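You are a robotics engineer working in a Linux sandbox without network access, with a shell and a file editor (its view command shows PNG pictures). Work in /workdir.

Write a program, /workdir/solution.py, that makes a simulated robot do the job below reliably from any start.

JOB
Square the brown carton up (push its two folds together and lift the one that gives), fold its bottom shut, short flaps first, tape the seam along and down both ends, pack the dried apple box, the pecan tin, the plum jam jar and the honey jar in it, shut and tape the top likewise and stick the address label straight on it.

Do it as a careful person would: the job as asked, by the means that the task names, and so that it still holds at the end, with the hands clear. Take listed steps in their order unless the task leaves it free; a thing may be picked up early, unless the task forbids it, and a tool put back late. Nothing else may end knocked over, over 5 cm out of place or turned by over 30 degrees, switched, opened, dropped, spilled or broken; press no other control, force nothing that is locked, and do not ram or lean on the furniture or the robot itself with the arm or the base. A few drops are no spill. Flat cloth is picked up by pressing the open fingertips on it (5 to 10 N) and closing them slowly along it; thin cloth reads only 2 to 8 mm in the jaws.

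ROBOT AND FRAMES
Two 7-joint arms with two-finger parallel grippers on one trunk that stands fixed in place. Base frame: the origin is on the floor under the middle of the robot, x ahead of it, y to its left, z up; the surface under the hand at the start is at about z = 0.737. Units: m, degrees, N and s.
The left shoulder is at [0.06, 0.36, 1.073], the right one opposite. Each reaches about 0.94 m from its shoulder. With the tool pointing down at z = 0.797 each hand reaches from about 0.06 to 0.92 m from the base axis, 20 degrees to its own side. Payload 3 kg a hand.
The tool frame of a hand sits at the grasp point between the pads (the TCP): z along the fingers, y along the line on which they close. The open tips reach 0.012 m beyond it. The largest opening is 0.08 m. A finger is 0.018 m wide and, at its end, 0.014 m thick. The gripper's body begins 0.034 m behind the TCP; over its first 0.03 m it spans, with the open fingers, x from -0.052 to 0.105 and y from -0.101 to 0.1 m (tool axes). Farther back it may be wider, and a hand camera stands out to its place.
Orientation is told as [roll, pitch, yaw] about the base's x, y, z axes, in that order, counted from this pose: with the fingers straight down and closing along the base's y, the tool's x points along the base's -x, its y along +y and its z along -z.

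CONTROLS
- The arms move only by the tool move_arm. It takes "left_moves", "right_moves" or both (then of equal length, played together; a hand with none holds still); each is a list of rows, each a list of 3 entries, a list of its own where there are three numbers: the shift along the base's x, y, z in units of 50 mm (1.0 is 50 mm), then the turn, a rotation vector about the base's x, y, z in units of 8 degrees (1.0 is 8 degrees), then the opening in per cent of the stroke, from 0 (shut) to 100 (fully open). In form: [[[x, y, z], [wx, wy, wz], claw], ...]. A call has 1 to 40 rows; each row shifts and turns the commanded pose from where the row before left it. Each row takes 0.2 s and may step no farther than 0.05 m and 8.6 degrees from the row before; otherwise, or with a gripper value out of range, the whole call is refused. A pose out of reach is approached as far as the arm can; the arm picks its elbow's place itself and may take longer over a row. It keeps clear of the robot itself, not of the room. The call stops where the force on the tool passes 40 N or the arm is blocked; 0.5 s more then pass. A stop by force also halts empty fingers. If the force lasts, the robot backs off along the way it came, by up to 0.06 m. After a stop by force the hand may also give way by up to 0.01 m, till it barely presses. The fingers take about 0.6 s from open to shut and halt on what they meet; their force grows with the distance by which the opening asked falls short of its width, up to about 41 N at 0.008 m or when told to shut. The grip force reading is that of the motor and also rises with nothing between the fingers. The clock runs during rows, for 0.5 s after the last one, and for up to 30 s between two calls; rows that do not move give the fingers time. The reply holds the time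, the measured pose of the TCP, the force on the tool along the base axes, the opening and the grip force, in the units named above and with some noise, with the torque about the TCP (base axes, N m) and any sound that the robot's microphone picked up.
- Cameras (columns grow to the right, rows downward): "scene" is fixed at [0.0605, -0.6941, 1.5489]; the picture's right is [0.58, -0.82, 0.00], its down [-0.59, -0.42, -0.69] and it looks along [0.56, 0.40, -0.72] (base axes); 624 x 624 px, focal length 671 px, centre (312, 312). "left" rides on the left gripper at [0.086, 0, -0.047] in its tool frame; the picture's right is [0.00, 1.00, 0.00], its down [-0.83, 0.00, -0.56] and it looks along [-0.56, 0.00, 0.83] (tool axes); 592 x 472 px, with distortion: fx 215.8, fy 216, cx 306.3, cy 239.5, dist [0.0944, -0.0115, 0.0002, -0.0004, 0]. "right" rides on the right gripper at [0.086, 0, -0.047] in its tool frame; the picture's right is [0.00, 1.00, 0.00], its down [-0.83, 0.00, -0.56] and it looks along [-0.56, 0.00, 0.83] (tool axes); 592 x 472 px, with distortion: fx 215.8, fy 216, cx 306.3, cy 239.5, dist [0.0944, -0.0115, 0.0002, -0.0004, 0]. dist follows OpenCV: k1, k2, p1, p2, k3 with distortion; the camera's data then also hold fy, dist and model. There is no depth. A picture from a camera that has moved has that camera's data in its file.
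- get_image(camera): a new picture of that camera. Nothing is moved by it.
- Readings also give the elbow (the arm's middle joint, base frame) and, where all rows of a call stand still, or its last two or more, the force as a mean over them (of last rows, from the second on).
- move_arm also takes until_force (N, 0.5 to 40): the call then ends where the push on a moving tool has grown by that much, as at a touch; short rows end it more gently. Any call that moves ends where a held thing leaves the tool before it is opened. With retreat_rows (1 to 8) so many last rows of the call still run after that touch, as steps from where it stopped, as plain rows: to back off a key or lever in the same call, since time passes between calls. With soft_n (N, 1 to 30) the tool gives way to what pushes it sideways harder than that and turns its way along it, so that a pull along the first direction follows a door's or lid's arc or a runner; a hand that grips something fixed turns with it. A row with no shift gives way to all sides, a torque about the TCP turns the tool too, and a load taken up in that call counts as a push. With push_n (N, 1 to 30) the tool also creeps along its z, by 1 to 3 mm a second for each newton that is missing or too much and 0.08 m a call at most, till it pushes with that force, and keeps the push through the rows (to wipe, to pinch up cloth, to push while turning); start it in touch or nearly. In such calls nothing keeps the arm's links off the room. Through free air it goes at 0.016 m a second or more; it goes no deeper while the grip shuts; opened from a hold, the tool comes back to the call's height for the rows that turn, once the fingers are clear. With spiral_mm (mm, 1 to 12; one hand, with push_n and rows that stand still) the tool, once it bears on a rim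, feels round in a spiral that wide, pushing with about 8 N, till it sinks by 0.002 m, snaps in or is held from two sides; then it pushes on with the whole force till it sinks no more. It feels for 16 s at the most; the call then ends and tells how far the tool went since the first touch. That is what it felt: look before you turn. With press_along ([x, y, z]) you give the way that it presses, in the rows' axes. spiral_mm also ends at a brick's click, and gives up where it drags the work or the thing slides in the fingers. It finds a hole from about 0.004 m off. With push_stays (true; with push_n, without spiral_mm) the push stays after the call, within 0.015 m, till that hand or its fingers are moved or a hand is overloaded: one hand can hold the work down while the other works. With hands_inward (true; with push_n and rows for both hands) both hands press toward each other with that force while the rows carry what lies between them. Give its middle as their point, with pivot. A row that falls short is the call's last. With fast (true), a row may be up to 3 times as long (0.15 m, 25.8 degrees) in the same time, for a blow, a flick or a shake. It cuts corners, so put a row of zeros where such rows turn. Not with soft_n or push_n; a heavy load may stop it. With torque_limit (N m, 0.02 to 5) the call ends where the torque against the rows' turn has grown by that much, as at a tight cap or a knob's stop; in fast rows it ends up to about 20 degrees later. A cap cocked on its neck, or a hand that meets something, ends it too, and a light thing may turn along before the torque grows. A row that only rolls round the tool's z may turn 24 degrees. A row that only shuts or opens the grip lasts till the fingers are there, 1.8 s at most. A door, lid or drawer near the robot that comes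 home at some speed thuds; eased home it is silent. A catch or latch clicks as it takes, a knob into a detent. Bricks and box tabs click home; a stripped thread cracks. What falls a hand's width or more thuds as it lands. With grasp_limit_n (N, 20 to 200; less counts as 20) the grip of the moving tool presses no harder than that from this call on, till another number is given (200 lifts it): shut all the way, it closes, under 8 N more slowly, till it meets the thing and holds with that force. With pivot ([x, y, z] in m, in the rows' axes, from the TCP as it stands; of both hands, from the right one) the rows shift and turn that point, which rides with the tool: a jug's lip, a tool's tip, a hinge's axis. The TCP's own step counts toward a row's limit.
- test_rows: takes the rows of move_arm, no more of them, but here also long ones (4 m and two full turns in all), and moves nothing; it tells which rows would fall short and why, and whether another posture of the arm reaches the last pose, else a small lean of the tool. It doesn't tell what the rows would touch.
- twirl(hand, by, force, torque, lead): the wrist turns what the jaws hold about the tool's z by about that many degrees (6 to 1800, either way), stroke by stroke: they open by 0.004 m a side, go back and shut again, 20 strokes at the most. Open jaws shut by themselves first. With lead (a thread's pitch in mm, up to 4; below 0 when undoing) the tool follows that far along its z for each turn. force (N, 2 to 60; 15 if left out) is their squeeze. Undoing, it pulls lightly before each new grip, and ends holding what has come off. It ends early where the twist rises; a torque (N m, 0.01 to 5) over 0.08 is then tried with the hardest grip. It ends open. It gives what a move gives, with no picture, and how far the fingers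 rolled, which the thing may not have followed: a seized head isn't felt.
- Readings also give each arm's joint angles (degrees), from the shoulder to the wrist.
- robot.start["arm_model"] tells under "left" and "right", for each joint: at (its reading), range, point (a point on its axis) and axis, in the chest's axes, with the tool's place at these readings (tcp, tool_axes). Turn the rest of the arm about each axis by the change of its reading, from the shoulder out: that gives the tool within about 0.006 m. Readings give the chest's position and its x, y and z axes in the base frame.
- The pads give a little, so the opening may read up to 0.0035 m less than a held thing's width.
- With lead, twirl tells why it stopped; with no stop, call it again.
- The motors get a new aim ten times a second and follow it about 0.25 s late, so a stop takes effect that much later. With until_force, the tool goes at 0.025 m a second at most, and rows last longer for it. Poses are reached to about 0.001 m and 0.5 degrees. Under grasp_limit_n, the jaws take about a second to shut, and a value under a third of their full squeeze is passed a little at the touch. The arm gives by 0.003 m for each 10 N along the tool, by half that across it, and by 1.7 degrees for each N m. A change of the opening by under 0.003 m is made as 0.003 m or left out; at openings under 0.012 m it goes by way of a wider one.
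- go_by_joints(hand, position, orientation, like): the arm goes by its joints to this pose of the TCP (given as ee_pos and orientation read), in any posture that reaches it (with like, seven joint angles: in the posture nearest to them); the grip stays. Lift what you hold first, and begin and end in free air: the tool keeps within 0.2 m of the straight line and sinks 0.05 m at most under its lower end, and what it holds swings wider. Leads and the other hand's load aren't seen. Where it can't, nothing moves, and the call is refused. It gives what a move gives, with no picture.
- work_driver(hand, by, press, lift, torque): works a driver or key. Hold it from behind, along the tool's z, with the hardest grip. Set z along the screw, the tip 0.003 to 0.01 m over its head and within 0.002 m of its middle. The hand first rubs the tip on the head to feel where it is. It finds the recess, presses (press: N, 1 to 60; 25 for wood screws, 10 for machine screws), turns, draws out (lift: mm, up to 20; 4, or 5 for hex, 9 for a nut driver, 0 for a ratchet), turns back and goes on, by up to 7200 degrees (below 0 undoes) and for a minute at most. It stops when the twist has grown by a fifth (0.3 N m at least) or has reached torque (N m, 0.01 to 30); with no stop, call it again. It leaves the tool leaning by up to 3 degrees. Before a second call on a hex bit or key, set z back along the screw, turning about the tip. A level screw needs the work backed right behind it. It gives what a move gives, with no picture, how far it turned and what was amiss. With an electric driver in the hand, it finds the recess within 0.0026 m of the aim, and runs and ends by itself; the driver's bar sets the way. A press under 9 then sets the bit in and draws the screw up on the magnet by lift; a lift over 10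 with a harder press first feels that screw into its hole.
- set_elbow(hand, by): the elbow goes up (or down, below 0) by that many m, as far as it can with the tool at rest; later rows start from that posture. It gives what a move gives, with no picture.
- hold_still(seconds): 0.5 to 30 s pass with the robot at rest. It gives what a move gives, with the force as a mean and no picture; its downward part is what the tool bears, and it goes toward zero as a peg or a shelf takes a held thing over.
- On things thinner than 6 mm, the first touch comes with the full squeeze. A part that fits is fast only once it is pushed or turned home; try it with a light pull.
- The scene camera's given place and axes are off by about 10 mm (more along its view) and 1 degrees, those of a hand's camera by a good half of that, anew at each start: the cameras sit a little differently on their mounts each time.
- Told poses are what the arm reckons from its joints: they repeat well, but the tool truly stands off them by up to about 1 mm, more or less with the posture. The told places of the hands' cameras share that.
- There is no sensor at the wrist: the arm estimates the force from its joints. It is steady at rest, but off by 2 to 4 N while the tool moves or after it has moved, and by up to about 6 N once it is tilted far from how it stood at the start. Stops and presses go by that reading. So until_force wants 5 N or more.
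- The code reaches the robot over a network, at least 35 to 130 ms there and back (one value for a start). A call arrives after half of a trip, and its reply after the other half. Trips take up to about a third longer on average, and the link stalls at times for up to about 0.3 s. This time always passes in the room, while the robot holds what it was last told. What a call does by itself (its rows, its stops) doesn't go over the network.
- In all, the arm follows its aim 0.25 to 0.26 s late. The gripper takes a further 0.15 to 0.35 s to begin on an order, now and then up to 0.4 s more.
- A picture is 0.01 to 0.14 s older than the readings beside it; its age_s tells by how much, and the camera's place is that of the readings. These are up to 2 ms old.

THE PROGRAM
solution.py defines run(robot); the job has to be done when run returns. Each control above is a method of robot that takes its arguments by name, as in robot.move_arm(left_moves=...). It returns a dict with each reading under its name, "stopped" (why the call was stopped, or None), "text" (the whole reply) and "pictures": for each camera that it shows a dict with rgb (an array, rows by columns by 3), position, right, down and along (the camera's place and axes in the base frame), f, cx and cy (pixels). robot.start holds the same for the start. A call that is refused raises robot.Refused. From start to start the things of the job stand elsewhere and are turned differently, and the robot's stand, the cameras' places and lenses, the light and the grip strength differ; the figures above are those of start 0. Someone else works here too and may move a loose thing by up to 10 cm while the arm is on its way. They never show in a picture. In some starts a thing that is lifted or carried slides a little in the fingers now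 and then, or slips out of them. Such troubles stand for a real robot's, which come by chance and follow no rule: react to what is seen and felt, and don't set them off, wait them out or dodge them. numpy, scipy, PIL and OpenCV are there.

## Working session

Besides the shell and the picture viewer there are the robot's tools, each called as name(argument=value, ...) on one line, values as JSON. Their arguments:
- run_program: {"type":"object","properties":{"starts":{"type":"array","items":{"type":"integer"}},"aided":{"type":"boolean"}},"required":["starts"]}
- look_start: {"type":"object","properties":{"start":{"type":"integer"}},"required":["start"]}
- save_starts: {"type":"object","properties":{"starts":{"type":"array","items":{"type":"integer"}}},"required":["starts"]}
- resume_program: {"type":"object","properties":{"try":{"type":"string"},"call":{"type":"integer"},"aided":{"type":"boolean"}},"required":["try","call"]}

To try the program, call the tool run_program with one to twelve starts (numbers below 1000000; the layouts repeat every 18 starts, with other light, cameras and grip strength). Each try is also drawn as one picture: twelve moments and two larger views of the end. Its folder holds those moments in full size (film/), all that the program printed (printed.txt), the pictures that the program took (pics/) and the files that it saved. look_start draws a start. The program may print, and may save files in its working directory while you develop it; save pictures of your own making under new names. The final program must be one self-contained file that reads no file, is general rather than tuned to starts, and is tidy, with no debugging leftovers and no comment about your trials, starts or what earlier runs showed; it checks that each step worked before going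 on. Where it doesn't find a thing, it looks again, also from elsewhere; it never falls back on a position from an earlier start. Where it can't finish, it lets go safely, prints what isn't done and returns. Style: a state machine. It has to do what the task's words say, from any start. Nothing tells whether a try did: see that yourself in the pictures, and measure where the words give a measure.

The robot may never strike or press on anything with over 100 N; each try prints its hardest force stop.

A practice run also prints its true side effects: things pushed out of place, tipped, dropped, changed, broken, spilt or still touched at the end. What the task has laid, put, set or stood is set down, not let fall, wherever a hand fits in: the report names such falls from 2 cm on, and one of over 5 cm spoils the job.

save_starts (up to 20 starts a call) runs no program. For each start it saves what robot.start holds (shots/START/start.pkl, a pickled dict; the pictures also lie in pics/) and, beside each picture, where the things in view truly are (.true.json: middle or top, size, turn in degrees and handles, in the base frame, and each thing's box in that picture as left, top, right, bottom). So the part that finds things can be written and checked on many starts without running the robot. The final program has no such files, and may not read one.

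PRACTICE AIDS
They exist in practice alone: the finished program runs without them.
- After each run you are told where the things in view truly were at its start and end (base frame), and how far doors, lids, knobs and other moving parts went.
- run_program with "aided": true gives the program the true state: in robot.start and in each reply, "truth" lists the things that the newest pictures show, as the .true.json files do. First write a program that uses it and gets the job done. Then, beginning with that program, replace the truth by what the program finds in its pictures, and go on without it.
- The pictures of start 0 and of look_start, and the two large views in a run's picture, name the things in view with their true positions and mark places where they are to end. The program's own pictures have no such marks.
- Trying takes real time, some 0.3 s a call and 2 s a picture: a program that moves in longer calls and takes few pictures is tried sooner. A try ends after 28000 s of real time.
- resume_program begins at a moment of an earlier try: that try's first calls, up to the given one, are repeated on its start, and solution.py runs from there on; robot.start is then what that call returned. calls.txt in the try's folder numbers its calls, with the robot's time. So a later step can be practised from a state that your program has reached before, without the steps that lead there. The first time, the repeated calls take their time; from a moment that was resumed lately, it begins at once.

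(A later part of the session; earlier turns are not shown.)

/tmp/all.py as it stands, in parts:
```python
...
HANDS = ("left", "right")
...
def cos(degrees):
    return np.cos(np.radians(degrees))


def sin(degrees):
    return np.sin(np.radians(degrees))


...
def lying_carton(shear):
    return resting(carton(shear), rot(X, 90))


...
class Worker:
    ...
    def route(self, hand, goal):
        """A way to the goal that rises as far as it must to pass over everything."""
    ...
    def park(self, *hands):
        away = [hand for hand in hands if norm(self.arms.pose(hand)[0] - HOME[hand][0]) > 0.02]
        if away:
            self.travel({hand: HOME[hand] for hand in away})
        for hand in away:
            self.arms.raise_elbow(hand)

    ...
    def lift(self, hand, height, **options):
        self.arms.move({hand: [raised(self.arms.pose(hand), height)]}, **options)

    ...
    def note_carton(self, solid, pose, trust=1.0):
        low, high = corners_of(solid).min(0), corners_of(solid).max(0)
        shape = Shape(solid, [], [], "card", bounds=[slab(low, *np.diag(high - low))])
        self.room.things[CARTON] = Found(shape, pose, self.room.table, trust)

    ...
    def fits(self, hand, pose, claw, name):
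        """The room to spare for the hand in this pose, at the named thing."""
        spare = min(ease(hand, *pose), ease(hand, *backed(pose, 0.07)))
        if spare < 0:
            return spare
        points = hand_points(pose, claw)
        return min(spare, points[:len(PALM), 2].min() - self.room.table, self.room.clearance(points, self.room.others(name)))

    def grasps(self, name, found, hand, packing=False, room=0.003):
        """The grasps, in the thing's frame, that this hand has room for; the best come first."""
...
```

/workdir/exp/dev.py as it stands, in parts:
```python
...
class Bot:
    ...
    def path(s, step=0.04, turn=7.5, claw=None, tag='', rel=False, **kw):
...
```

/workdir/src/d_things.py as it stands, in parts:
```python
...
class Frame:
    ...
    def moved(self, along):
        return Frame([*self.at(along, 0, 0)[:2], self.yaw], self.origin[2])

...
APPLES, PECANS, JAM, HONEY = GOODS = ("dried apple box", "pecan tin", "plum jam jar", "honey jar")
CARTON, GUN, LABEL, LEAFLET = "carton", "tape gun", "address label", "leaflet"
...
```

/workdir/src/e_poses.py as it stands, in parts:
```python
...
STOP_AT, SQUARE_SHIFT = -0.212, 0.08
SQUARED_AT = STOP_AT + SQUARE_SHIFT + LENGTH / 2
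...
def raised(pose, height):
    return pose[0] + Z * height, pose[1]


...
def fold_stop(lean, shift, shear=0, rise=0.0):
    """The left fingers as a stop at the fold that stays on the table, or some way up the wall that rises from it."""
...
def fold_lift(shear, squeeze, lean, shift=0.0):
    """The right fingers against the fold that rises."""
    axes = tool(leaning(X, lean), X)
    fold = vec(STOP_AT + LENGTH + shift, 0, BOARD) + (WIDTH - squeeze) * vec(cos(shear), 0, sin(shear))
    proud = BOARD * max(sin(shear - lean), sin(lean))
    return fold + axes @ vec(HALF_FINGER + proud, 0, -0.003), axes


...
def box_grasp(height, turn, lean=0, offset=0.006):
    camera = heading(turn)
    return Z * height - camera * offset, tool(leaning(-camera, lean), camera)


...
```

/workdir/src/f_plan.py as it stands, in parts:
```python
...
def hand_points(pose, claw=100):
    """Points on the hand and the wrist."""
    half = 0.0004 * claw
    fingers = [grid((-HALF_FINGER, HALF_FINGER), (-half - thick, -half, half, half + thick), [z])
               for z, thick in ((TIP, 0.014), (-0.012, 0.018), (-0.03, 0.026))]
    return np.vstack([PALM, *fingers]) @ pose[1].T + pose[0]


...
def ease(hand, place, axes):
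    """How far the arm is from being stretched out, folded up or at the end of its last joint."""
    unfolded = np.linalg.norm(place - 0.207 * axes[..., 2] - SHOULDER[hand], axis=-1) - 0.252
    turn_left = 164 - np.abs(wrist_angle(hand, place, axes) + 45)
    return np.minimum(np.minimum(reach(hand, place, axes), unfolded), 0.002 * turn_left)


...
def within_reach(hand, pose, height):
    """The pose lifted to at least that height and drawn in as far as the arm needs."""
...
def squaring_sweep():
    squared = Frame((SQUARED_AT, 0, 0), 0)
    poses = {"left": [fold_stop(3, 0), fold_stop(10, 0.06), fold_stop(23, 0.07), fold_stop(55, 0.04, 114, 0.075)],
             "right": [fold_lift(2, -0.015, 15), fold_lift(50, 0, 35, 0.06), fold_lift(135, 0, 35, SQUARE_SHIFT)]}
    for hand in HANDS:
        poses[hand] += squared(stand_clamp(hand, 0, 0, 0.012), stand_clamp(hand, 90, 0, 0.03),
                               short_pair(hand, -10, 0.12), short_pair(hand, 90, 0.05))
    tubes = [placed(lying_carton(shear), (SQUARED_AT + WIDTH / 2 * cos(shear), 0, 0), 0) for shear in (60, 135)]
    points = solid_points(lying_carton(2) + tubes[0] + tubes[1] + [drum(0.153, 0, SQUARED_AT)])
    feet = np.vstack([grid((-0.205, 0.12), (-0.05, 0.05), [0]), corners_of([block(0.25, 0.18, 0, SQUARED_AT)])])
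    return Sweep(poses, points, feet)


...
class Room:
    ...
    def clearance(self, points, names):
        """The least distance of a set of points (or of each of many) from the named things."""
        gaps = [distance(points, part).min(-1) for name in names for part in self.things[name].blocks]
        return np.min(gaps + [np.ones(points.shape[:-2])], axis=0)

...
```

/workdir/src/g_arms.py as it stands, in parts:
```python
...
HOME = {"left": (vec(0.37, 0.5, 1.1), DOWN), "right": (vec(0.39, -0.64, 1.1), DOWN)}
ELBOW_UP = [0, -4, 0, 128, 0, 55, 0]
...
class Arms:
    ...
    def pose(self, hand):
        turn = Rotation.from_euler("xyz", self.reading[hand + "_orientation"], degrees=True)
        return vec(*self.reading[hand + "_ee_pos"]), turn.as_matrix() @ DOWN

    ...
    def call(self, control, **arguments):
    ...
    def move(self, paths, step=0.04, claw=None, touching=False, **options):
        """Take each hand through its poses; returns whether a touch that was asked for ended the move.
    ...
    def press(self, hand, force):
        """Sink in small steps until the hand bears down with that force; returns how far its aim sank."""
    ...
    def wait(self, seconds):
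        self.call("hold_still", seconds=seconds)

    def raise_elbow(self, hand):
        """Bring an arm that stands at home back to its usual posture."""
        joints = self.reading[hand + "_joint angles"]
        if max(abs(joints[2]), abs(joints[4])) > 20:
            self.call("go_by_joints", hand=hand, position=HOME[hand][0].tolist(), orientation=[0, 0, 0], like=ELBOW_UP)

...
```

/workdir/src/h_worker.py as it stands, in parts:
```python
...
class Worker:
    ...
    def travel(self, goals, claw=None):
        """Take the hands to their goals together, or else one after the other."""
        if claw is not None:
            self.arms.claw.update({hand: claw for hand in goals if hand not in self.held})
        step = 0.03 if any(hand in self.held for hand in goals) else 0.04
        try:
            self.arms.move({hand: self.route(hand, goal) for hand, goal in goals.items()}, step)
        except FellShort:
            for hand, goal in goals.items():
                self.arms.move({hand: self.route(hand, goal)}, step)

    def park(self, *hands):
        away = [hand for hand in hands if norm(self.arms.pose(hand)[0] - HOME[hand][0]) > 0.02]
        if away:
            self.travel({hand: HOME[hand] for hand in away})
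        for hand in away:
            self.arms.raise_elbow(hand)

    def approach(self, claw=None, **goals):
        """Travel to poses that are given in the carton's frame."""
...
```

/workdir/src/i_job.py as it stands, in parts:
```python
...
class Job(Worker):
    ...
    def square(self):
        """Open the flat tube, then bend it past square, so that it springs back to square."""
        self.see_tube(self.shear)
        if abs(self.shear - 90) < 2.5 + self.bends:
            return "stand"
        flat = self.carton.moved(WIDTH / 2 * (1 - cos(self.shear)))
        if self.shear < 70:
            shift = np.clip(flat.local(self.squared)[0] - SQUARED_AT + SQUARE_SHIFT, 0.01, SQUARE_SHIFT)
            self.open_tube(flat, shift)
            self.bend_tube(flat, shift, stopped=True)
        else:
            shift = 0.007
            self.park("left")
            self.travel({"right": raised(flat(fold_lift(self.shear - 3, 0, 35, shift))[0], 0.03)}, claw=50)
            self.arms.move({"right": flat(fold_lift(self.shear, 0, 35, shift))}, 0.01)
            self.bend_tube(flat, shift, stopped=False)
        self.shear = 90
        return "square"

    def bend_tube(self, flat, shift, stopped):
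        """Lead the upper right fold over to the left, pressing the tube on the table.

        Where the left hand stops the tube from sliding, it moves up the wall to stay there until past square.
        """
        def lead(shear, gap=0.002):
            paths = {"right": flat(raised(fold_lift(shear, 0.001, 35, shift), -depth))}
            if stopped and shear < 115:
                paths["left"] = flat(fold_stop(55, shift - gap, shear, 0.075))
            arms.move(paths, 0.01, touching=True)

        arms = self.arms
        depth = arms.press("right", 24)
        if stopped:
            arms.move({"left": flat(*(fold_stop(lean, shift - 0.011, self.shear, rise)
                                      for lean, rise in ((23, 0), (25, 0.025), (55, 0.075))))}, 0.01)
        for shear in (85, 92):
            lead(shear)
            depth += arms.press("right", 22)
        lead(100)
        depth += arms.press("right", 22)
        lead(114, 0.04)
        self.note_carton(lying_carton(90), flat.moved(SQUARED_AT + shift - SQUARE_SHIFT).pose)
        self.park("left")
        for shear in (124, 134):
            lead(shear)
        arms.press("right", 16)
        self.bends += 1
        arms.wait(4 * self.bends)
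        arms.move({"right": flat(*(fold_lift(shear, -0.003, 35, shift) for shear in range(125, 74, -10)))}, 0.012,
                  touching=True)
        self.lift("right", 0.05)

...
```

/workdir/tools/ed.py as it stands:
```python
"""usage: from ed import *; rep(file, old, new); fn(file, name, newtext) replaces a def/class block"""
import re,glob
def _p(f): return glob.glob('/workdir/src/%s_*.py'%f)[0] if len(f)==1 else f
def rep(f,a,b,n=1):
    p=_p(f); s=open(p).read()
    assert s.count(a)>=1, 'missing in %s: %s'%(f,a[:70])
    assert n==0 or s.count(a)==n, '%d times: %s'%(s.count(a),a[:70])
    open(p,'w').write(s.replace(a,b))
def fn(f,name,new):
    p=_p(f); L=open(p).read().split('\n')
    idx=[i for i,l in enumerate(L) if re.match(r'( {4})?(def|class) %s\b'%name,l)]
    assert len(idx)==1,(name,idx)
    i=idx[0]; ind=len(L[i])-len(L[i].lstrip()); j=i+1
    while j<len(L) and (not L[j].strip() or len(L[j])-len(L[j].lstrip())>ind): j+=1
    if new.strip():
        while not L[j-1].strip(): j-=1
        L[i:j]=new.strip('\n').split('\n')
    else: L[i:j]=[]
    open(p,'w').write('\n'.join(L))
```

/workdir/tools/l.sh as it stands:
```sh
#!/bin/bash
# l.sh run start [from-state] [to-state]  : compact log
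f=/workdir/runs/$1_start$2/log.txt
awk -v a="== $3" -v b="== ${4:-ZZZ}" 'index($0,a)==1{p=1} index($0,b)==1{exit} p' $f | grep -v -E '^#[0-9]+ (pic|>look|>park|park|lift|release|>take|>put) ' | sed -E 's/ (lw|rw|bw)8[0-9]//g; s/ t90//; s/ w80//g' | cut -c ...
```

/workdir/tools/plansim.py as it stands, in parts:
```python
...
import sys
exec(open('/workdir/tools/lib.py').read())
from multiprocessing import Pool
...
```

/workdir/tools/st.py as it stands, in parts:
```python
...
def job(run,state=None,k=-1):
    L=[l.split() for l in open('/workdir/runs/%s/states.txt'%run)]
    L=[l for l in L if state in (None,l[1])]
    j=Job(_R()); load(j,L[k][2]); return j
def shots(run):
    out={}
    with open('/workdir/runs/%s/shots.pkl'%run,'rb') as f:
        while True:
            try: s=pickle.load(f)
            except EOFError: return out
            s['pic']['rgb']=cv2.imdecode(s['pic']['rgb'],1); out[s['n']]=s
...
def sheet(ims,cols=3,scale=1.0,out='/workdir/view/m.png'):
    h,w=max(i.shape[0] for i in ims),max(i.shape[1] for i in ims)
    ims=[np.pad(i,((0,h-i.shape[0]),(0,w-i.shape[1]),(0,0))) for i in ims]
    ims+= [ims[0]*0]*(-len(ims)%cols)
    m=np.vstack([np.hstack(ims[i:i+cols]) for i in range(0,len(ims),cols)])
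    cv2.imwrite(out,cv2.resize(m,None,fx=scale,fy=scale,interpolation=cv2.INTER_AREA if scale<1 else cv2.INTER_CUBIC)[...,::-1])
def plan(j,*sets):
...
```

```bash
cd /workdir
cat > /tmp/e.py <<'E'
import sys; sys.path.insert(0,'/workdir/tools')
from ed import *
fn('i','bend_tube','''
    def bend_tube(self, flat, shift, stopped):
        """Lead the upper right fold over to the left, pressing the tube on the table.

        Where the left hand stops the tube from sliding, it moves up the wall to stay there until past square.
        """
        def lead(shear, gap=0.002):
            paths = {"right": flat(raised(fold_lift(shear, 0.001, 35, shift), -depth))}
            if stopped and shear < 115:
                paths["left"] = flat(fold_stop(46, shift - gap, shear, 0.06))
            arms.move(paths, 0.01, touching=True)

        arms = self.arms
        depth = arms.press("right", 24 if stopped else 16)
        if stopped:
            arms.move({"left": flat(*(fold_stop(lean, shift - 0.011, self.shear, rise)
                                      for lean, rise in ((23, 0), (25, 0.025), (46, 0.06))))}, 0.01)
        for shear in (85, 95) if stopped else (95,):
            lead(shear)
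            depth += arms.press("right", 22)
        lead(112, 0.04)
        self.note_carton(lying_carton(90), flat.moved(SQUARED_AT + shift - SQUARE_SHIFT).pose)
        self.park("left")
        lead(125)
        if self.bends:
            arms.press("right", 12)
        self.bends += 1
        arms.wait(3 * self.bends)
        arms.move({"right": flat(*(fold_lift(shear, -0.003, 35, shift) for shear in range(125, 74, -10)))}, 0.012,
                  touching=True)
        self.lift("right", 0.05)
''')
rep('i','if abs(self.shear - 90) < 2.5 + self.bends:','if self.shear > 88.5 - self.bends:')
rep('f','fold_stop(55, 0.04, 114, 0.075)]','fold_stop(46, 0.04, 112, 0.06)]')
rep('h','''            for hand, goal in goals.items():
                self.arms.move({hand: self.route(hand, goal)}, step)
''','''            for hand, goal in goals.items():
                if self.arms.twisted(hand, 90):
                    self.arms.move({hand: [within_reach(hand, self.arms.pose(hand), self.room.table + 0.38)]})
                    self.arms.untwist(hand)
                self.arms.move({hand: self.route(hand, goal)}, step)
''')
rep('h','''        for hand in away:
            self.arms.raise_elbow(hand)
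''','''        for hand in away:
            if self.arms.twisted(hand, 20):
                self.arms.untwist(hand)
''')
fn('g','raise_elbow','''
    def twisted(self, hand, degrees):
        joints = self.reading[hand + "_joint angles"]
        return max(abs(joints[2]), abs(joints[4])) > degrees

    def untwist(self, hand):
        """Take the arm home by its joints, into its usual posture."""
        self.call("go_by_joints", hand=hand, position=HOME[hand][0].tolist(), orientation=[0, 0, 0], like=ELBOW_UP)
        self.aim[hand] = HOME[hand]
''')
E
python3 /tmp/e.py; W=200 tools/l.sh 059 15 survey | grep -v -E "^#" | cut -c1-150 | tail -60
```

```text
TROUBLE square the right hand did not get where it was sent
== square @111 t242 real235
   see carton 0.614,-0.271,-100.314 [2.6] trust 0.72 err 1,1 | lw2
== square @132 t300 real301
   see carton 0.620,-0.239,-101.371 [92.7] trust 0.68 err 1,1 yaw -0.4 | lw92
== stand @135 t305 real305
== fold_bottom_short @143 t323 real322
   see carton 0.621,-0.239,-101.354 [-1.2  1.  -0.2 89.4] trust 0.56 err 2,1 yaw -0.4 | 
== turn @152 t356 real348
   see carton 0.622,-0.238,-101.609 [-1.1  1.  87.1 89.8] trust 0.72 err 2,0 yaw -0.6 | lbf88 rbf88
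== turn @162 t376 real368
   see carton 0.644,-0.220,-10.376 [ 0.2  0.6 87.  88. ] trust 0.81 err 1,0 yaw -0.4 | lbf88 rbf88
== fold_bottom_long @165 t381 real372
== tape_bottom @175 t408 real402
   see carton 0.642,-0.219,-10.927 [52.6 51.9] trust 0.83 err -1,2 yaw -0.9 | bbf53 fbf53
   see tape gun 0.806,-0.681,12.719 trust 0.87 shape0 err 1,1 -0.3
   see tape gun 0.804,-0.681,12.461 trust 0.81 shape0 err -1,0 -0.5
   held gun [-2.9  1.2  1. ] 0.67 true [ 2.8 -0.5  0.3]
      roller [145.7   0.5 -46.3] [ 2.4 -2.   2.2]
      roller [137.8   0.1 -46.6] [ 1.9 -2.9  2.2]
      roller [137.9   0.3 -47.8] [-0.  -9.6  1.3]
      roller [134.1  -0.3  -1.3] [ -1.4 -13.4   0.3]
      roller [118.1   0.5  11.8] [1.6 3.2 2.1]
   far 124.7 higher -0.1
      roller [18.6  0.6 10.8] [ 0.9  2.4 -1.9]
      roller [-96.1  -0.6  10.8] [ -2.2 -15.8  -1.1]
      roller [-143.1   -0.4  -12.1] [ 1.5 -1.2 -0. ]
      roller [-138.5   -0.2  -12.1] [ 1.5 -1.2 -0. ]
      roller [-136.5   -0.2  -12. ] [ 1.5 -1.2 -0. ]
      roller [-134.    -0.3  -12.7] [ 1.5 -1.2 -0. ]
      roller [-133.3   -0.2  -13.9] [ 2.7  5.7 -0.1]
   near -120.1
      roller [-130.5    0.1  -47.3] [ 3.3 11.7 -0.4]
      roller [-129.1   -1.3  -46.2] [ 1.5  8.9 -1.5]
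      roller [-128.5   -1.2  -45.6] [ 0.3 10.2 -1.8]
      roller [-128.3   -1.4  -45.1] [ 0.   8.2 -2.4]
   tape [86.4 89.  90.9 91.5] [array([137.1, 147.2], dtype=float32), array([27.4, 34.4], dtype=float32)]
== flip @228 t518 real540
   see dried apple box 0.571,0.113,159.595 trust 0.94 shape0 err -0,2 -0.4
   see pecan tin 0.538,0.023,46.922 trust 0.77 shape0 err -1,2 -0.1
   see plum jam jar 0.867,-0.088,0.540 trust 0.84 shape0 err 3,0 0.0
   see honey jar 0.763,0.181,0.501 trust 1.00 shape0 err 2,1 0.0
   see carton 0.642,-0.220,-10.857 [] trust 0.79 err -1,1 yaw -0.9 |
== splay @241 t544 real570
   see carton 0.643,-0.219,-11.626 [ 1.   1.3  0.9 -0.1] trust 0.84 err 3,-0 yaw -0.6 |
   see carton 0.643,-0.218,-11.909 [-49.2   0.5   0.7   0. ] trust 0.85 err 3,-1 yaw 0.1 | ftf-49
== pack @259 t578 real609
   see dried apple box 0.572,0.112,159.442 trust 0.92 shape0 err 1,1 -0.6
== pack @268 t596 real621
   see dried apple box 0.621,0.112,159.566 trust 0.99 shape0 err 1,1 -0.4
   see carton 0.643,-0.218,-11.984 [-49.4   0.5   0.9  -0.1] trust 0.81 err 3,-1 yaw 0.0 | ftf-49
   see dried apple box 0.619,0.112,159.358 trust 0.96 shape0 err -1,1 -0.6
== pack @294 t643 real654
   see pecan tin 0.540,0.022,47.071 trust 0.94 shape0 err 1,1 0.1
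   see carton 0.643,-0.219,-11.755 [-49.    0.6  -0.2   0.1] trust 0.84 err 3,-1 yaw 0.2 | ftf-49
   see pecan tin 0.538,0.020,46.468 trust 0.84 shape0 err -1,-1 -0.5
== pack @320 t694 real694
   see plum jam jar 0.864,-0.085,0.534 trust 0.83 shape0 err 0,3 0.0
TROUBLE pack no hand can take the plum jam jar
END pack t698 real697
```

```bash
cd /workdir && W=200 tools/l.sh 059 15 survey square | grep -v -E "^#" | cut -c1-110 | tail -42; cat tools/st.py; cat tools/plansim.py
```

```text
   see honey jar 0.577,-0.002,0.464 trust 0.96 shape0 err 1,2 0.0
   table seen 1.1 felt 0.1
   see leaflet 0.977,-0.366,-0.886 trust 0.73 shape0 
   see tape gun 0.805,-0.683,12.805 trust 0.86 shape0 
   see address label 0.840,0.008,11.400 trust 0.97 shape0 err 3,3 0.4
   see dried apple box 0.571,0.114,159.788 trust 0.91 shape0 err 0,3 -0.2
   see pecan tin 0.715,0.055,47.272 trust 0.91 shape0 err 1,2 1.3
   see plum jam jar 0.884,-0.159,-0.283 trust 0.91 shape0 err 3,0 0.0
   see honey jar 0.577,-0.002,0.496 trust 0.96 shape0 err 1,2 0.0
== lay_out @24 t48 real39
   see carton 0.698,-0.356,-114.601 [] trust 0.91 err 1,2 | lw2
   see dried apple box 0.571,0.113,159.738 trust 0.89 shape0 err -0,2 -0.3
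   see pecan tin 0.714,0.054,45.722 trust 0.90 shape0 err 0,1 -0.3
   see plum jam jar 0.882,-0.161,0.546 trust 1.00 shape0 err 1,-2 0.0
   see honey jar 0.575,-0.002,-0.425 trust 1.00 shape0 err -1,2 0.0
   see honey jar 0.575,-0.002,0.355 trust 0.91 shape0 err -1,2 0.0
   see plum jam jar 0.870,-0.104,-1.014 trust 0.67 shape0 err 2,-1 0.0
   see plum jam jar 0.866,-0.086,1.254 trust 0.76 shape0 err 2,2 0.0
TROUBLE lay_out there is no room to move the plum jam jar
== lay_out @49 t110 real97
   see carton 0.698,-0.356,-114.596 [] trust 0.92 err 1,1 | lw2
   see dried apple box 0.570,0.113,159.530 trust 0.98 shape0 err -1,2 -0.5
   see pecan tin 0.714,0.054,45.918 trust 0.95 shape0 err 0,1 -0.1
   see plum jam jar 0.865,-0.088,-0.225 trust 0.81 shape0 err 1,0 0.0
   see honey jar 0.762,0.181,0.051 trust 0.97 shape0 err 1,1 0.0
   see pecan tin 0.716,0.052,46.737 trust 0.75 shape0 err 2,-1 0.7
   see dried apple box 0.570,0.113,159.655 trust 0.93 shape0 err -1,2 -0.3
   see pecan tin 0.538,0.023,47.236 trust 0.86 shape0 err -1,2 0.2
   see plum jam jar 0.866,-0.088,0.426 trust 0.85 shape0 err 2,0 0.0
   see honey jar 0.763,0.182,1.078 trust 0.99 shape0 err 2,2 0.0
== lay_out @74 t166 real156
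   see carton 0.627,-0.284,-105.298 [] trust 0.77 err 1,1 | lw2
   see dried apple box 0.570,0.113,159.730 trust 0.95 shape0 err -1,2 -0.3
   see pecan tin 0.538,0.023,47.037 trust 0.82 shape0 err -1,2 0.0
   see plum jam jar 0.866,-0.088,0.418 trust 0.85 shape0 err 2,0 0.0
   see honey jar 0.762,0.181,0.482 trust 0.99 shape0 err 1,1 0.0
== lay_out @85 t187 real179
   see carton 0.613,-0.285,-101.793 [] trust 0.68 err 1,1 | lw2
   see dried apple box 0.570,0.113,159.627 trust 0.93 shape0 err -1,2 -0.4
   see pecan tin 0.538,0.023,46.891 trust 0.83 shape0 err -1,2 -0.1
   see plum jam jar 0.865,-0.088,0.418 trust 0.86 shape0 err 1,0 0.0
   see honey jar 0.762,0.181,1.112 trust 1.00 shape0 err 1,1 0.0
"""offline access to a dev run: job(run,state,k), shots(run), view(job,shot), plan(job, extra point sets)"""
import glob,pickle,os,sys
_src=''.join(open(f).read() for f in sorted(glob.glob('/workdir/src/[a-z]_*.py')))
open('/tmp/all.py','w').write(_src)
exec(compile(_src,'/tmp/all.py','exec'))
def log(*a): print(*a)
class _R:
    start=pickle.load(open('/workdir/shots/0/start.pkl','rb')); Refused=KeyError
def job(run,state=None,k=-1):
    L=[l.split() for l in open('/workdir/runs/%s/states.txt'%run)]
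    L=[l for l in L if state in (None,l[1])]
    j=Job(_R()); load(j,L[k][2]); return j
def shots(run):
    out={}
    with open('/workdir/runs/%s/shots.pkl'%run,'rb') as f:
        while True:
            try: s=pickle.load(f)
            except EOFError: return out
            s['pic']['rgb']=cv2.imdecode(s['pic']['rgb'],1); out[s['n']]=s
def view(j,s):
    FRESH.clear(); FRESH.update(s['T']); TR.update(s['T'])
    return View(j.arms.cameras[s['hand']],s['pic'],s['pose'],s['w'])
def draw(v,solids=(),pts=None,masks=None):
    im=np.ascontiguousarray(np.clip(v.rgb,0,255).astype(np.uint8))
    if masks: im[v.mask(masks)]=(255,0,255)
    for so in solids:
        for part in so:
            P=np.round(v.project(part)*16).astype(np.int32)
            for r in P: cv2.polylines(im,[r],True,(0,255,0),1,cv2.LINE_AA,4)
            if part.shape[1]==4:
                for a,b in zip(*P): cv2.line(im,tuple(map(int,a)),tuple(map(int,b)),(0,255,0),1,cv2.LINE_AA,4)
    if pts is not None:
        for p in v.project(pts): cv2.circle(im,(int(p[0]),int(p[1])),1,(255,0,0),-1)
    return im
def sheet(ims,cols=3,scale=1.0,out='/workdir/view/m.png'):
    h,w=max(i.shape[0] for i in ims),max(i.shape[1] for i in ims)
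    ims=[np.pad(i,((0,h-i.shape[0]),(0,w-i.shape[1]),(0,0))) for i in ims]
    ims+= [ims[0]*0]*(-len(ims)%cols)
    m=np.vstack([np.hstack(ims[i:i+cols]) for i in range(0,len(ims),cols)])
    cv2.imwrite(out,cv2.resize(m,None,fx=scale,fy=scale,interpolation=cv2.INTER_AREA if scale<1 else cv2.INTER_CUBIC)[...,::-1])
def plan(j,*sets):
    im=np.full((450,700,3),255,np.uint8)
    px=lambda p:np.stack([250-p[...,1]*500,(1.15-p[...,0])*500],-1).astype(np.int32)
    cv2.polylines(im,[px(j.room.top[0])],True,(0,0,0))
    for s,c in zip(sets,((255,0,0),(0,160,0),(0,0,255))):
        for p,q in zip(px(s),s):
            if q[2]-j.room.table<.08: cv2.circle(im,tuple(map(int,p)),1,c,-1)
    for n,f in j.room.things.items():
        for b in f.blocks: cv2.polylines(im,[cv2.convexHull(px(b.reshape(-1,3)))],True,(0,0,0))
        cv2.putText(im,n[:5],tuple(map(int,px(f.origin))),0,.4,(0,0,0))
    return im
def dump(job): return ''
"""kinematic test of the goods planner on the 18 layouts with nudges"""
import sys
exec(open('/workdir/tools/lib.py').read())
from multiprocessing import Pool
class R: start=pickle.load(open('/workdir/shots/0/start.pkl','rb')); Refused=KeyError
class S(Job):
    def park(s,*a): pass
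    def look(s,*a,**k): return []
    def see_carton(s,*a,**k): return [0,0,0,0]
    def locate(s,n,*a,**k): return s.room.things[n]
    def take(s,n,h,choose,**k):
        g=choose(s.room.things[n]); s.held[h]=n,s.room.things.pop(n),g; return g
    def put(s,h,p):
        n,f,g=s.held.pop(h); s.room.things[n]=Found(f.shape,p+s.rng.normal(0,1,3)*(.0015,.0015,1),s.room.table,1); s.ops.append(h[0].upper()+n[:2])
    def slide(s,h,f,g,goal,*a): s.ops.append('slide'+('' if f is s.carton else '-box'))
    def pack_box(s,*a): s.held.pop('right')
    pack_jar=pack_box
def one(a):
    i,k=a; j=S(R()); j.room,flat=world(i); j.note_carton(lying_carton(2),flat); j.ops=[]; j.rng=rng=np.random.default_rng(i*100+k)
    for _ in range(200 if k else 0):
        n=GOODS[rng.integers(4)]; f=j.room.things[n]; g=Found(f.shape,f.pose+heading(rng.uniform(0,360))*rng.uniform(.04,.1)+Z*rng.uniform(-20,20),j.room.table,1)
        if j.room.clearance(solid_points(g.blocks),j.room.others(n))>.005 and distance(g.origin,j.room.top)<-.05 and norm(g.origin[:2])<.9: j.room.things[n]=g; break
    t=time.time()
    try:
        while True:
            j.visits['lay_out']+=1
            if j.lay_out()!='lay_out': break
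        j.ops.append('| spot %s %.0f %.0f |'%(np.round(j.spot,2).tolist(),1000*j.room.margins(j.closing,j.spot[None])[0][0],1000*j.room.margins(j.squaring,j.carton.pose[None])[0][0])); j.note_carton(upright(-52,-5,0,0),j.spot); j.reserved=np.zeros((0,3))
        for _ in range(12):
            if j.pack()!='pack': break
        r='ok'
    except Trouble as e: r='FAIL '+str(e)
    return i,k,r,'%.0fs'%(time.time()-t),' '.join(j.ops)
if __name__=='__main__':
    res=Pool(os.cpu_count()).map(one,[(i,k) for k in range(int(sys.argv[1])) for i in range(18)])
    for r in res:
        if r[1]==0 and len(sys.argv)>2 or r[2]!='ok': print(*r)
    print(sum(r[2]=='ok' for r in res),'of',len(res))
```

```bash
cd /workdir && grep -E -A22 '^#36 ' runs/059_start15/log.txt | cut -c1-230; cd /tmp && cat > t.py <<'E'
exec(open('/workdir/tools/st.py').read())
j=job('059_start15','lay_out',1); S=shots('059_start15')
ns=[n for n in S if 40<n<56]; print(ns)
j2=job('059_start15','pack',-1)
sheet([plan(j),plan(j2)]+[S[n]['pic']['rgb'] for n in ns[:2]],2,0.9)
E
python3 t.py
```

```text
#36 take L 575,-2,817 F-1,1,-1 w50 lw2 c733,-280,743 y-114 t0 
#37 >put L 760,179,818 F-0,1,-0 w50 lw2 c733,-280,743 y-114 t0 
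#38 put L 760,180,787 F0,0,1 w50 lw2 c733,-280,743 y-114 t0 
#39 release L 760,180,786 F0,0,1 w70 lw2 c733,-280,743 y-114 t0 
#40 put L 760,180,857 F-0,0,-0 w70 lw2 c733,-280,743 y-114 t0 
#41 >park L 370,499,1100 F1,-1,-1 w70  c733,-280,743 y-114 t0 
#42 >take R 839,-173,854 F-1,0,-1 w80 lw2 c733,-280,743 y-114 t0 
#43 pic right
   see plum jam jar 0.870,-0.104,-1.014 trust 0.67 shape0 err 2,-1 0.0
#44 >take R 848,-150,855 F0,-1,3 w80 lw2 c733,-280,743 y-114 t0 
#45 >take R 848,-146,854 F-0,-2,1 w80 e3 lw2 c733,-280,743 y-114 t0 
#46 pic right
   see plum jam jar 0.866,-0.086,1.254 trust 0.76 shape0 err 2,2 0.0
TROUBLE lay_out there is no room to move the plum jam jar
#47 back_off R 839,-160,888 F2,-1,1 w80 lw2 c733,-280,743 y-114 t0 
#48 >park R 391,-641,1102 F1,-2,-2 w80  c733,-280,743 y-114 t0 
#49 park R 390,-640,1100 F2,-1,0 w80  c733,-280,743 y-114 t0 
== lay_out @49 t110 real97
#50 >look L 583,-207,1027 F0,1,0 w80 | R 616,-474,1052 F1,-0,-1 w80 lw2 c733,-280,743 y-114 t0 
#51 pic left
#52 pic right
   see carton 0.698,-0.356,-114.596 [] trust 0.92 err 1,1 | lw2
#53 >look L 684,90,1068 F-1,-0,0 w80 lw2  
[43, 46, 51, 52, 54]
```

View /workdir/view/m.png

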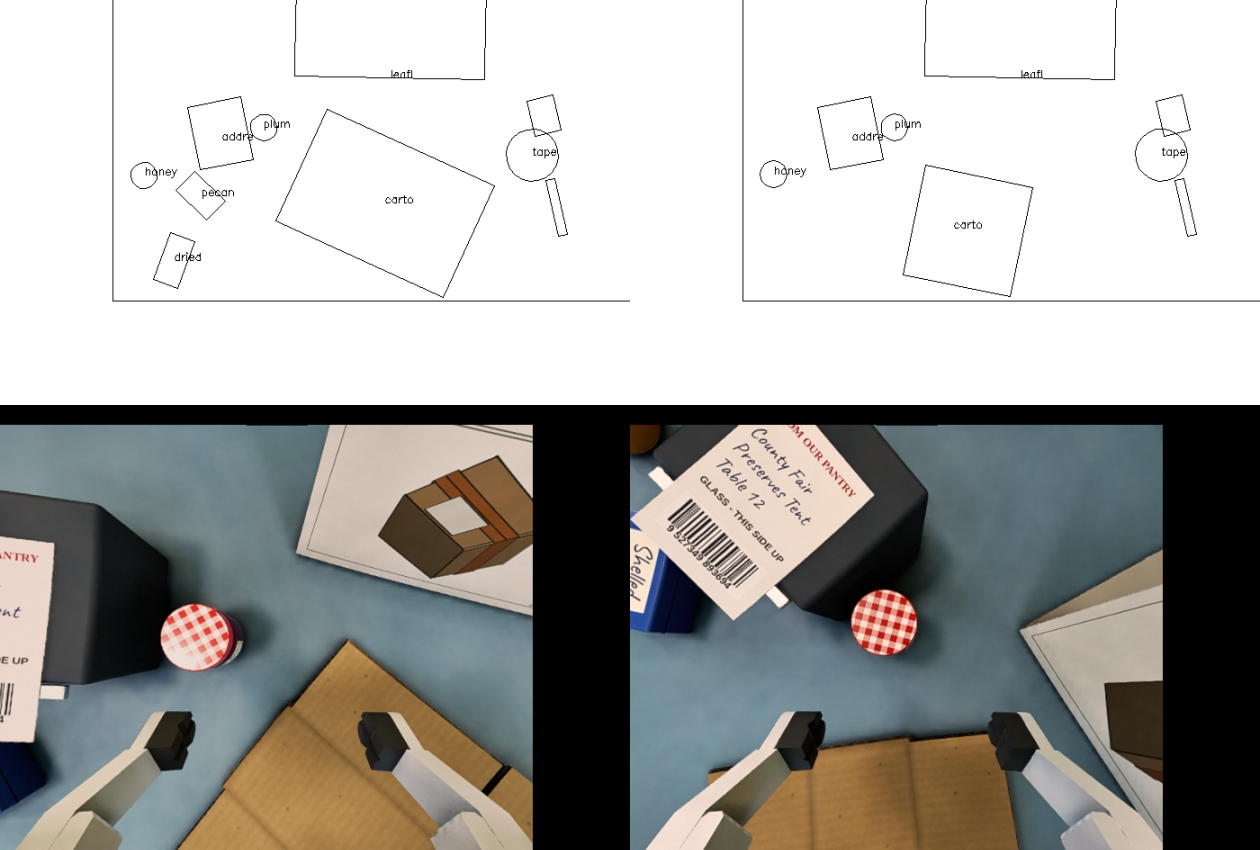

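```bash
cd /tmp && cat > t.py <<'E'
exec(open('/workdir/tools/st.py').read())
for j in (job('059_start15','lay_out',1),job('059_start15','pack',-1)):
    f=j.room.things[JAM]; print(f.pose,[len(j.grasps(JAM,f,h)) for h in HANDS])
    for claw in (88,76):
      for h in HANDS:
        r=[]
        for turn in range(0,360,5):
          for lean in (30,20,10,0,-15,-25,-35,-45,-55,-62):
            for roll in (0,):
                p,=f(box_grasp(.046,turn,lean,0)); pts=hand_points(p,claw)
                r.append((j.fits(h,p,claw,JAM),turn,lean,ease(h,*p),j.room.clearance(pts,[LABEL]),j.room.clearance(pts,[CARTON])))
        r.sort(reverse=True)
        for x in r[:3]: print(claw,h,np.array(x)*(1000,1,1,1000,1000,1000))
    r=[]
    for h in HANDS:
      for turn in range(0,360,5):
        for lean in (-25,-30,-35,-40):
          for claw in (0,30,50):
            rr=np.sqrt(.0255**2-(claw*.0004)**2)
            p,=f(box_grasp(.057+.009*sin(-lean)+.003,turn,lean,-(rr+.009*cos(lean)))); pts=hand_points(p,claw)
            r.append((j.fits(h,p,claw,JAM),turn,lean,claw,h=='right',ease(h,*p),j.room.clearance(pts,[LABEL]),j.room.clearance(pts,[CARTON])))
    r.sort(reverse=True)
    for x in r[:4]: print('hook',np.array(x)*(1000,1,1,1,1,1000,1000,1000))
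E
python3 t.py; cat /workdir/tools/lib.py | head -40
```

```text
[ 0.9 -0.1  1.3] [0, 0]
88 left [-29.9 345.  -55.  -29.9 -35.9  28.1]
88 left [-29.9 315.  -55.  -29.9 -35.9  31.3]
88 left [-30.  350.  -62.  -30.  -36.4  22.5]
88 right [ -0.  210.   20.   -0.  -14.6  29. ]
88 right [ -0.  185.   20.   -0.  -17.2  33.1]
88 right [ -0.5  35.  -25.    1.5 -13.3  44.7]
76 left [-29.9 345.  -55.  -29.9 -35.9  28.1]
76 left [-29.9 315.  -55.  -29.9 -35.9  31.3]
76 left [-30.  350.  -62.  -30.  -36.4  22.5]
76 right [  1.8  70.  -62.    7.4   1.8   6. ]
76 right [  1.8  70.  -45.    3.1   1.8  44.8]
76 right [  1.6  70.  -55.    6.8   1.6  23.1]
hook [ -0.1  30.  -35.    0.    1.   -0.1  -0.6  63.5]
hook [ -0.1   5.  -35.    0.    1.   -0.1  -0.6  63.5]
hook [ -0.1   5.  -30.   50.    1.    0.9  -0.1  66.7]
hook [ -0.1   0.  -30.   50.    1.   -0.1   1.2  66.7]
[ 0.9 -0.1  0.5] [0, 0]
88 left [-30.8 315.  -55.  -30.8 -35.9   7.8]
88 left [-30.9 345.  -55.  -30.9 -35.9 -11.1]
88 left [-30.9 310.  -62.  -30.9 -34.6  17. ]
88 right [ -0.4  45.  -62.   -0.4 -10.4 -78.3]
88 right [ -0.7 215.   20.   -0.7 -11.7  -4.8]
88 right [ -0.9  30.  -62.    3.3 -12.7 -74.4]
76 left [-30.8 315.  -55.  -30.8 -35.9   7.8]
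76 left [-30.9 345.  -55.  -30.9 -35.9 -11.1]
76 left [-30.9 310.  -62.  -30.9 -34.6  17. ]
76 right [ -0.4  45.  -62.   -0.4  -6.4 -78.3]
76 right [ -0.7 215.   20.   -0.7  -7.3  -4.8]
76 right [ -0.9  30.  -62.    3.3  -9.6 -74.4]
hook [  1.2   5.  -30.   50.    1.    1.2   1.9  17.2]
hook [  0.8  10.  -30.   50.    1.    2.    0.8   7.2]
hook [  0.2   0.  -30.   50.    1.    0.2   2.7  21.6]
hook [ -0.6 355.  -35.   50.    1.    6.8  -0.6  16.6]
import pickle,glob,time,os
for _f in sorted(glob.glob('/workdir/src/[a-y]_*.py')): exec(compile(open(_f).read(),_f,'exec'))
np.set_printoptions(precision=2,suppress=True,linewidth=200)
def survey(i):
    d=pickle.load(open(f'/workdir/data/s{i}.pkl','rb')); cams={h:Camera() for h in HANDS}
    for s in d['shots']: s['view']=View(cams[s['hand']],s['pic'],(s['pos'],s['R']),s['w'])
    d['cams']=cams; return d
PAL=dict(table=(90,150,170),card=(170,130,70),orange=(255,120,0),yellow=(255,255,0),red=(255,0,0),green=(0,200,0),blue=(0,0,255),white=(255,255,255))
def classes(v):
    im=np.full(v.rgb.shape,110,np.uint8); im[v.colours['dark']]=40; im[~v.valid]=0
    for k,c in PAL.items():
        if k in v.colours: im[v.colours[k]]=c
    return im
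def overlay(v,solids,im=None,col=(255,0,255)):
    im=np.clip(v.rgb,0,255).astype(np.uint8) if im is None else im
    for s in solids:
        for p in outline(v,s,3.0)[1]: im[int(round(p[1])),int(round(p[0]))]=col
    return im
def sheet(ims,cols,scale=1,path='/workdir/view/m.png'):
    ims=[cv2.resize(i,None,fx=scale,fy=scale,interpolation=cv2.INTER_AREA if scale<1 else cv2.INTER_NEAREST) for i in ims]
    ims+=[np.zeros_like(ims[0])]*(-len(ims)%cols)
    cv2.imwrite(path,np.vstack([np.hstack(ims[k:k+cols]) for k in range(0,len(ims),cols)])[:,:,::-1])
def calibrated(i):
    d=survey(i); x=pickle.load(open('/workdir/data/cal.pkl','rb'))[i]; d['cams']['left'].mount,d['cams']['right'].mount=x[4:10],x[10:]; d['flat']=x[:3]; return d
def world(i):
    w=pickle.load(open('/workdir/data/worlds.pkl','rb'))[i]; r=Room(w['z'],w['table'])
    r.things={n:Found(SHAPES[n][0],p,w['z'],1) for n,p in w['things'].items()}; return r,w['flat']
```

```bash
cd /workdir && grep -B2 -A1 "left the tool" runs/*/log.txt | cut -c1-260 | sed 's/runs.//; s/.log.txt//' | head -60
```

```text
031_start0-#54 grip R 493,70,785 o0,-8,45 F-3.5,-0.6,0.3 w49.8 
031_start0-#55  R 492,71,855 o0,-8,45 F-0.2,-2.1,-2.9 w49.8 e0/0 
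031_start0:#56  R 512,4,987 o0,-8,54 F0.6,-1.2,-1.0 w30.0 e306/36 heard: thud stopped in row 6 (right hand): the held thing left the tool; the commanded pose is now the measured one
031_start0-#57  R 588,-258,803 o-0,-7,90 F-0.7,3.7,10.2 w0.0 e4/1 
--
033_start0-L 679,162,764 o0,0,-87 F-0.7,-0.5,-0.4 w53.8 20.6
033_start0-#1 pic left  btf=-52 fbf=90 ftf=-51 ltf=1 rbf=90 rw=89 tin:[0.679, 0.162, 0.752] y-87 t0
033_start0:#2  L 679,162,834 o0,0,-87 F0.5,0.0,1.1 w48.7 e0/0 stopped in row 4 (left hand): the held thing left the tool; the commanded pose is now the measured one btf=-52 fbf=90 ftf=-51 ltf=1 rbf=90 rw=89 tin:[0.684, 0.162, 0.752] y-80 t0
033_start0-#3 pic left  btf=-52 fbf=90 ftf=-51 ltf=1 rbf=90 rw=89 tin:[0.684, 0.162, 0.752] y-80 t0
--
059_start0-#59 take L 662,66,783 F0,-1,1 w50 lw2 c569,-188,739 y-98 t0 
059_start0-#60 take L 657,60,811 F1,-0,-0 w50 lw2 c569,-188,739 y-98 t0 
059_start0:#61 >put L 689,100,887 F-0,-1,0 w4 e163 lw2 c569,-188,739 y-98 t0 !! stopped in row 5 (left hand): the held thing left the tool; the commanded pose is now the measured one
059_start0:TROUBLE lay_out stopped in row 5 (left hand): the held thing left the tool; the commanded pose is now the measured one
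059_start0-#62 back_off L 684,94,926 F0,-0,1 w0 lw2 c569,-188,739 y-98 t0 
--
059_start0-#200 lift L 587,-59,1011 F-1,-3,-2 w80 e10 lw87 c600,-216,874 y6 t90 
059_start0-#201 >park L 369,500,1101 F-1,-1,0 w80 lw87 c600,-216,874 y6 t90 
059_start0:#202 >put R 525,-610,796 F-1,-2,-1 w0  c600,-216,874 y6 t90 !! stopped in row 36 (right hand): the held thing left the tool; the commanded pose is now the measured one
059_start0:TROUBLE tape_bottom stopped in row 36 (right hand): the held thing left the tool; the commanded pose is now the measured one
059_start0-END tape_bottom t450 real478
```

```bash
cd /workdir && W=150 tools/l.sh 059 15 stand tape_bottom | sed -E 's/ c[0-9]+,-?[0-9]+,[0-9]+ y-?[0-9]+//; s/fold_bottom_//'; grep -n "pic right" runs/059_start15/log.txt | tail -4; grep -n "pic right" runs/05[3-7]_start3/log.txt | head -20 | tr '\n' ' '
```

```text
== stand @135 t305 real305
#136 >approach L 643,-70,948 F1,1,3 w28 M0.6,-0.6,-0.2 | R 577,-404,948 F2,0,2 w28 M-0.7,0.3,-0.1 lw92 t0 
#137 turn_in_clamp L 639,-92,888 F1,0,2 w28 M0.5,-0.6,-0.2 | R 581,-382,888 F2,-1,2 w28 M-0.7,0.2,0.1 lw92 t0 
#138 turn_in_clamp L 636,-103,888 F2,1,2 w28 M0.4,-0.6,-0.4 | R 583,-371,888 F2,-1,1 w28 M-0.6,0.0,-0.1 lw91 t0 
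#139 turn_in_clamp L 638,-105,889 F2,10,2 w28 M0.3,-0.6,-0.3 | R 584,-370,888 F-1,-10,-1 w28  t0 
#140 turn_in_clamp L 706,-116,896 F3,9,1 w28 M0.3,-0.5,-0.3 | R 650,-385,898 F-1,-10,1 w28 M-0.6,0.2,0.1  t89 
#141 turn_in_clamp L 706,-116,890 F3,10,3 w28 M0.3,-0.3,-0.2 | R 650,-385,891 F-0,-11,3 w28 M-0.5,0.3,0.2  
#142 turn_in_clamp L 704,-102,891 F1,-0,3 w28 M0.5,-0.7,-0.2 e7 | R 646,-399,890 F3,1,2 w28 M-0.6,0.2,0.0 e6  
#143 turn_in_clamp L 712,-77,959 F-2,-1,1 w28 M0.3,-0.6,-0.1 | R 642,-426,958 F3,-2,1 w28 M-0.4,0.3,0.1  
== short @143 t323 real322
   see carton 0.621,-0.239,-101.354 [-1.2  1.  -0.2 89.4] trust 0.56 err 2,1 yaw -0.4 | 
#147 >approach L 685,-50,1052 F1,-0,0 | R 607,-438,1052 F-1,-1,4  
#148 short L 684,-58,993 F-0,-0,-0 | R 609,-429,992 F1,-0,-1  
#149 short L 669,-129,916 F1,1,6 | R 623,-359,916 F1,-2,6 lbf112 rbf112 
#150 short L 672,-110,898 F-3,-5,0 e3 | R 619,-378,898 F3,5,3 e3 lbf145 rbf144 
#151 short L 672,-110,898 F-3,-5,-0 | R 619,-378,897 F3,4,3 lbf145 rbf144 
#152 short L 678,-90,1056 F0,-2,1 | R 615,-399,1057 F2,-1,0 lbf88 rbf88 
== turn @152 t356 real348
   see carton 0.622,-0.238,-101.609 [-1.1  1.  87.1 89.8] trust 0.72 err 2,0 yaw -0.6 | lbf88 rbf88
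#157 >approach R 536,-221,1052 F2,-2,1 w32 lbf88 rbf88 
#158 turn R 537,-221,1002 F-0,-0,2 w32 lbf88 rbf88 
#159 turn R 537,-221,1002 F0,-0,0 w3 lbf88 rbf88 
#160 turn R 625,-306,1002 F1,-4,1 w3 lbf88 rbf88 
#161 turn R 625,-305,1002 F2,-2,2 w32 lbf88 rbf88 
== turn @162 t376 real368
   see carton 0.644,-0.220,-10.376 [ 0.2  0.6 87.  88. ] trust 0.81 err 1,0 yaw -0.4 | lbf88 rbf88
== long @165 t381 real372
#166 >approach L 673,-66,1040 F-1,0,3 M0.3,-0.5,0.0 | R 617,-374,1039 F-0,-2,2 M-0.5,0.3,-0.2 lbf88 rbf88 
#167 long L 666,-106,1003 F-1,1,1 M0.1,-0.5,-0.0 | R 623,-335,1002 F0,-2,1 lbf88 rbf88 
#168 long L 661,-130,1005 F0,1,2 M0.4,-0.4,-0.1 | R 627,-311,1006 F-1,-6,2 bbf7 fbf9 lbf88 rbf88 
#169 long L 659,-143,1003 F-1,5,1 | R 631,-297,1003 F0,-7,2 bbf18 fbf19 lbf88 rbf88 
#170 long L 656,-157,997 F1,6,3 | R 633,-284,997 F2,-6,2 bbf29 fbf30 lbf88 rbf88 
#171 long L 654,-167,991 F2,8,3 | R 635,-274,990 F-1,-8,2 bbf38 fbf39 lbf88 rbf88 
#172 long L 653,-168,947 F-0,-1,11 M0.3,-0.3,-0.2 e5 | R 635,-273,947 F2,-1,10 M-0.5,0.4,0.2 e5 bbf84 fbf85 
#173 set_long_flaps L 654,-166,944 F-0,-1,13 | R 634,-276,944 F2,-1,13 M-0.4,0.4,0.2 
#174 set_long_flaps L 654,-165,944 F-0,-2,14 | R 634,-275,944 F2,-1,13 M-0.4,0.5,0.2 
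#175 set_long_flaps L 673,-65,1033 F1,0,3 M0.3,-0.3,-0.1 e6 | R 615,-374,1034 F2,-2,0 e5 bbf53 fbf53 
397:#294 pic right
404:#299 pic right
408:#302 pic right
427:#320 pic right
runs/053_start3/log.txt:4:#379 pic right runs/053_start3/log.txt:30:#403 pic right runs/053_start3/log.txt:33:#405 pic right runs/053_start3/log.txt:36:#407 pic right runs/054_start3/log.txt:4:#403 pic right runs/054_start3/log.txt:7:#405 pic right runs/054_start3/log.txt:10:#407 pic right runs/055_start3/log.txt:4:#403 pic right runs/055_start3/log.txt:7:#405 pic right runs/055_start3/log.txt:10:#407 pic right runs/055_start3/log.txt:52:#446 pic right runs/056_start3/log.txt:2:#490 pic right runs/056_start3/log.txt:4:#492 pic right runs/056_start3/log.txt:6:#494 pic right runs/056_start3/log.txt:8:#496 pic right runs/057_start3/log.txt:4:#139 pic right runs/057_start3/log.txt:7:#141 pic right runs/057_start3/log.txt:10:#143 pic right 
```

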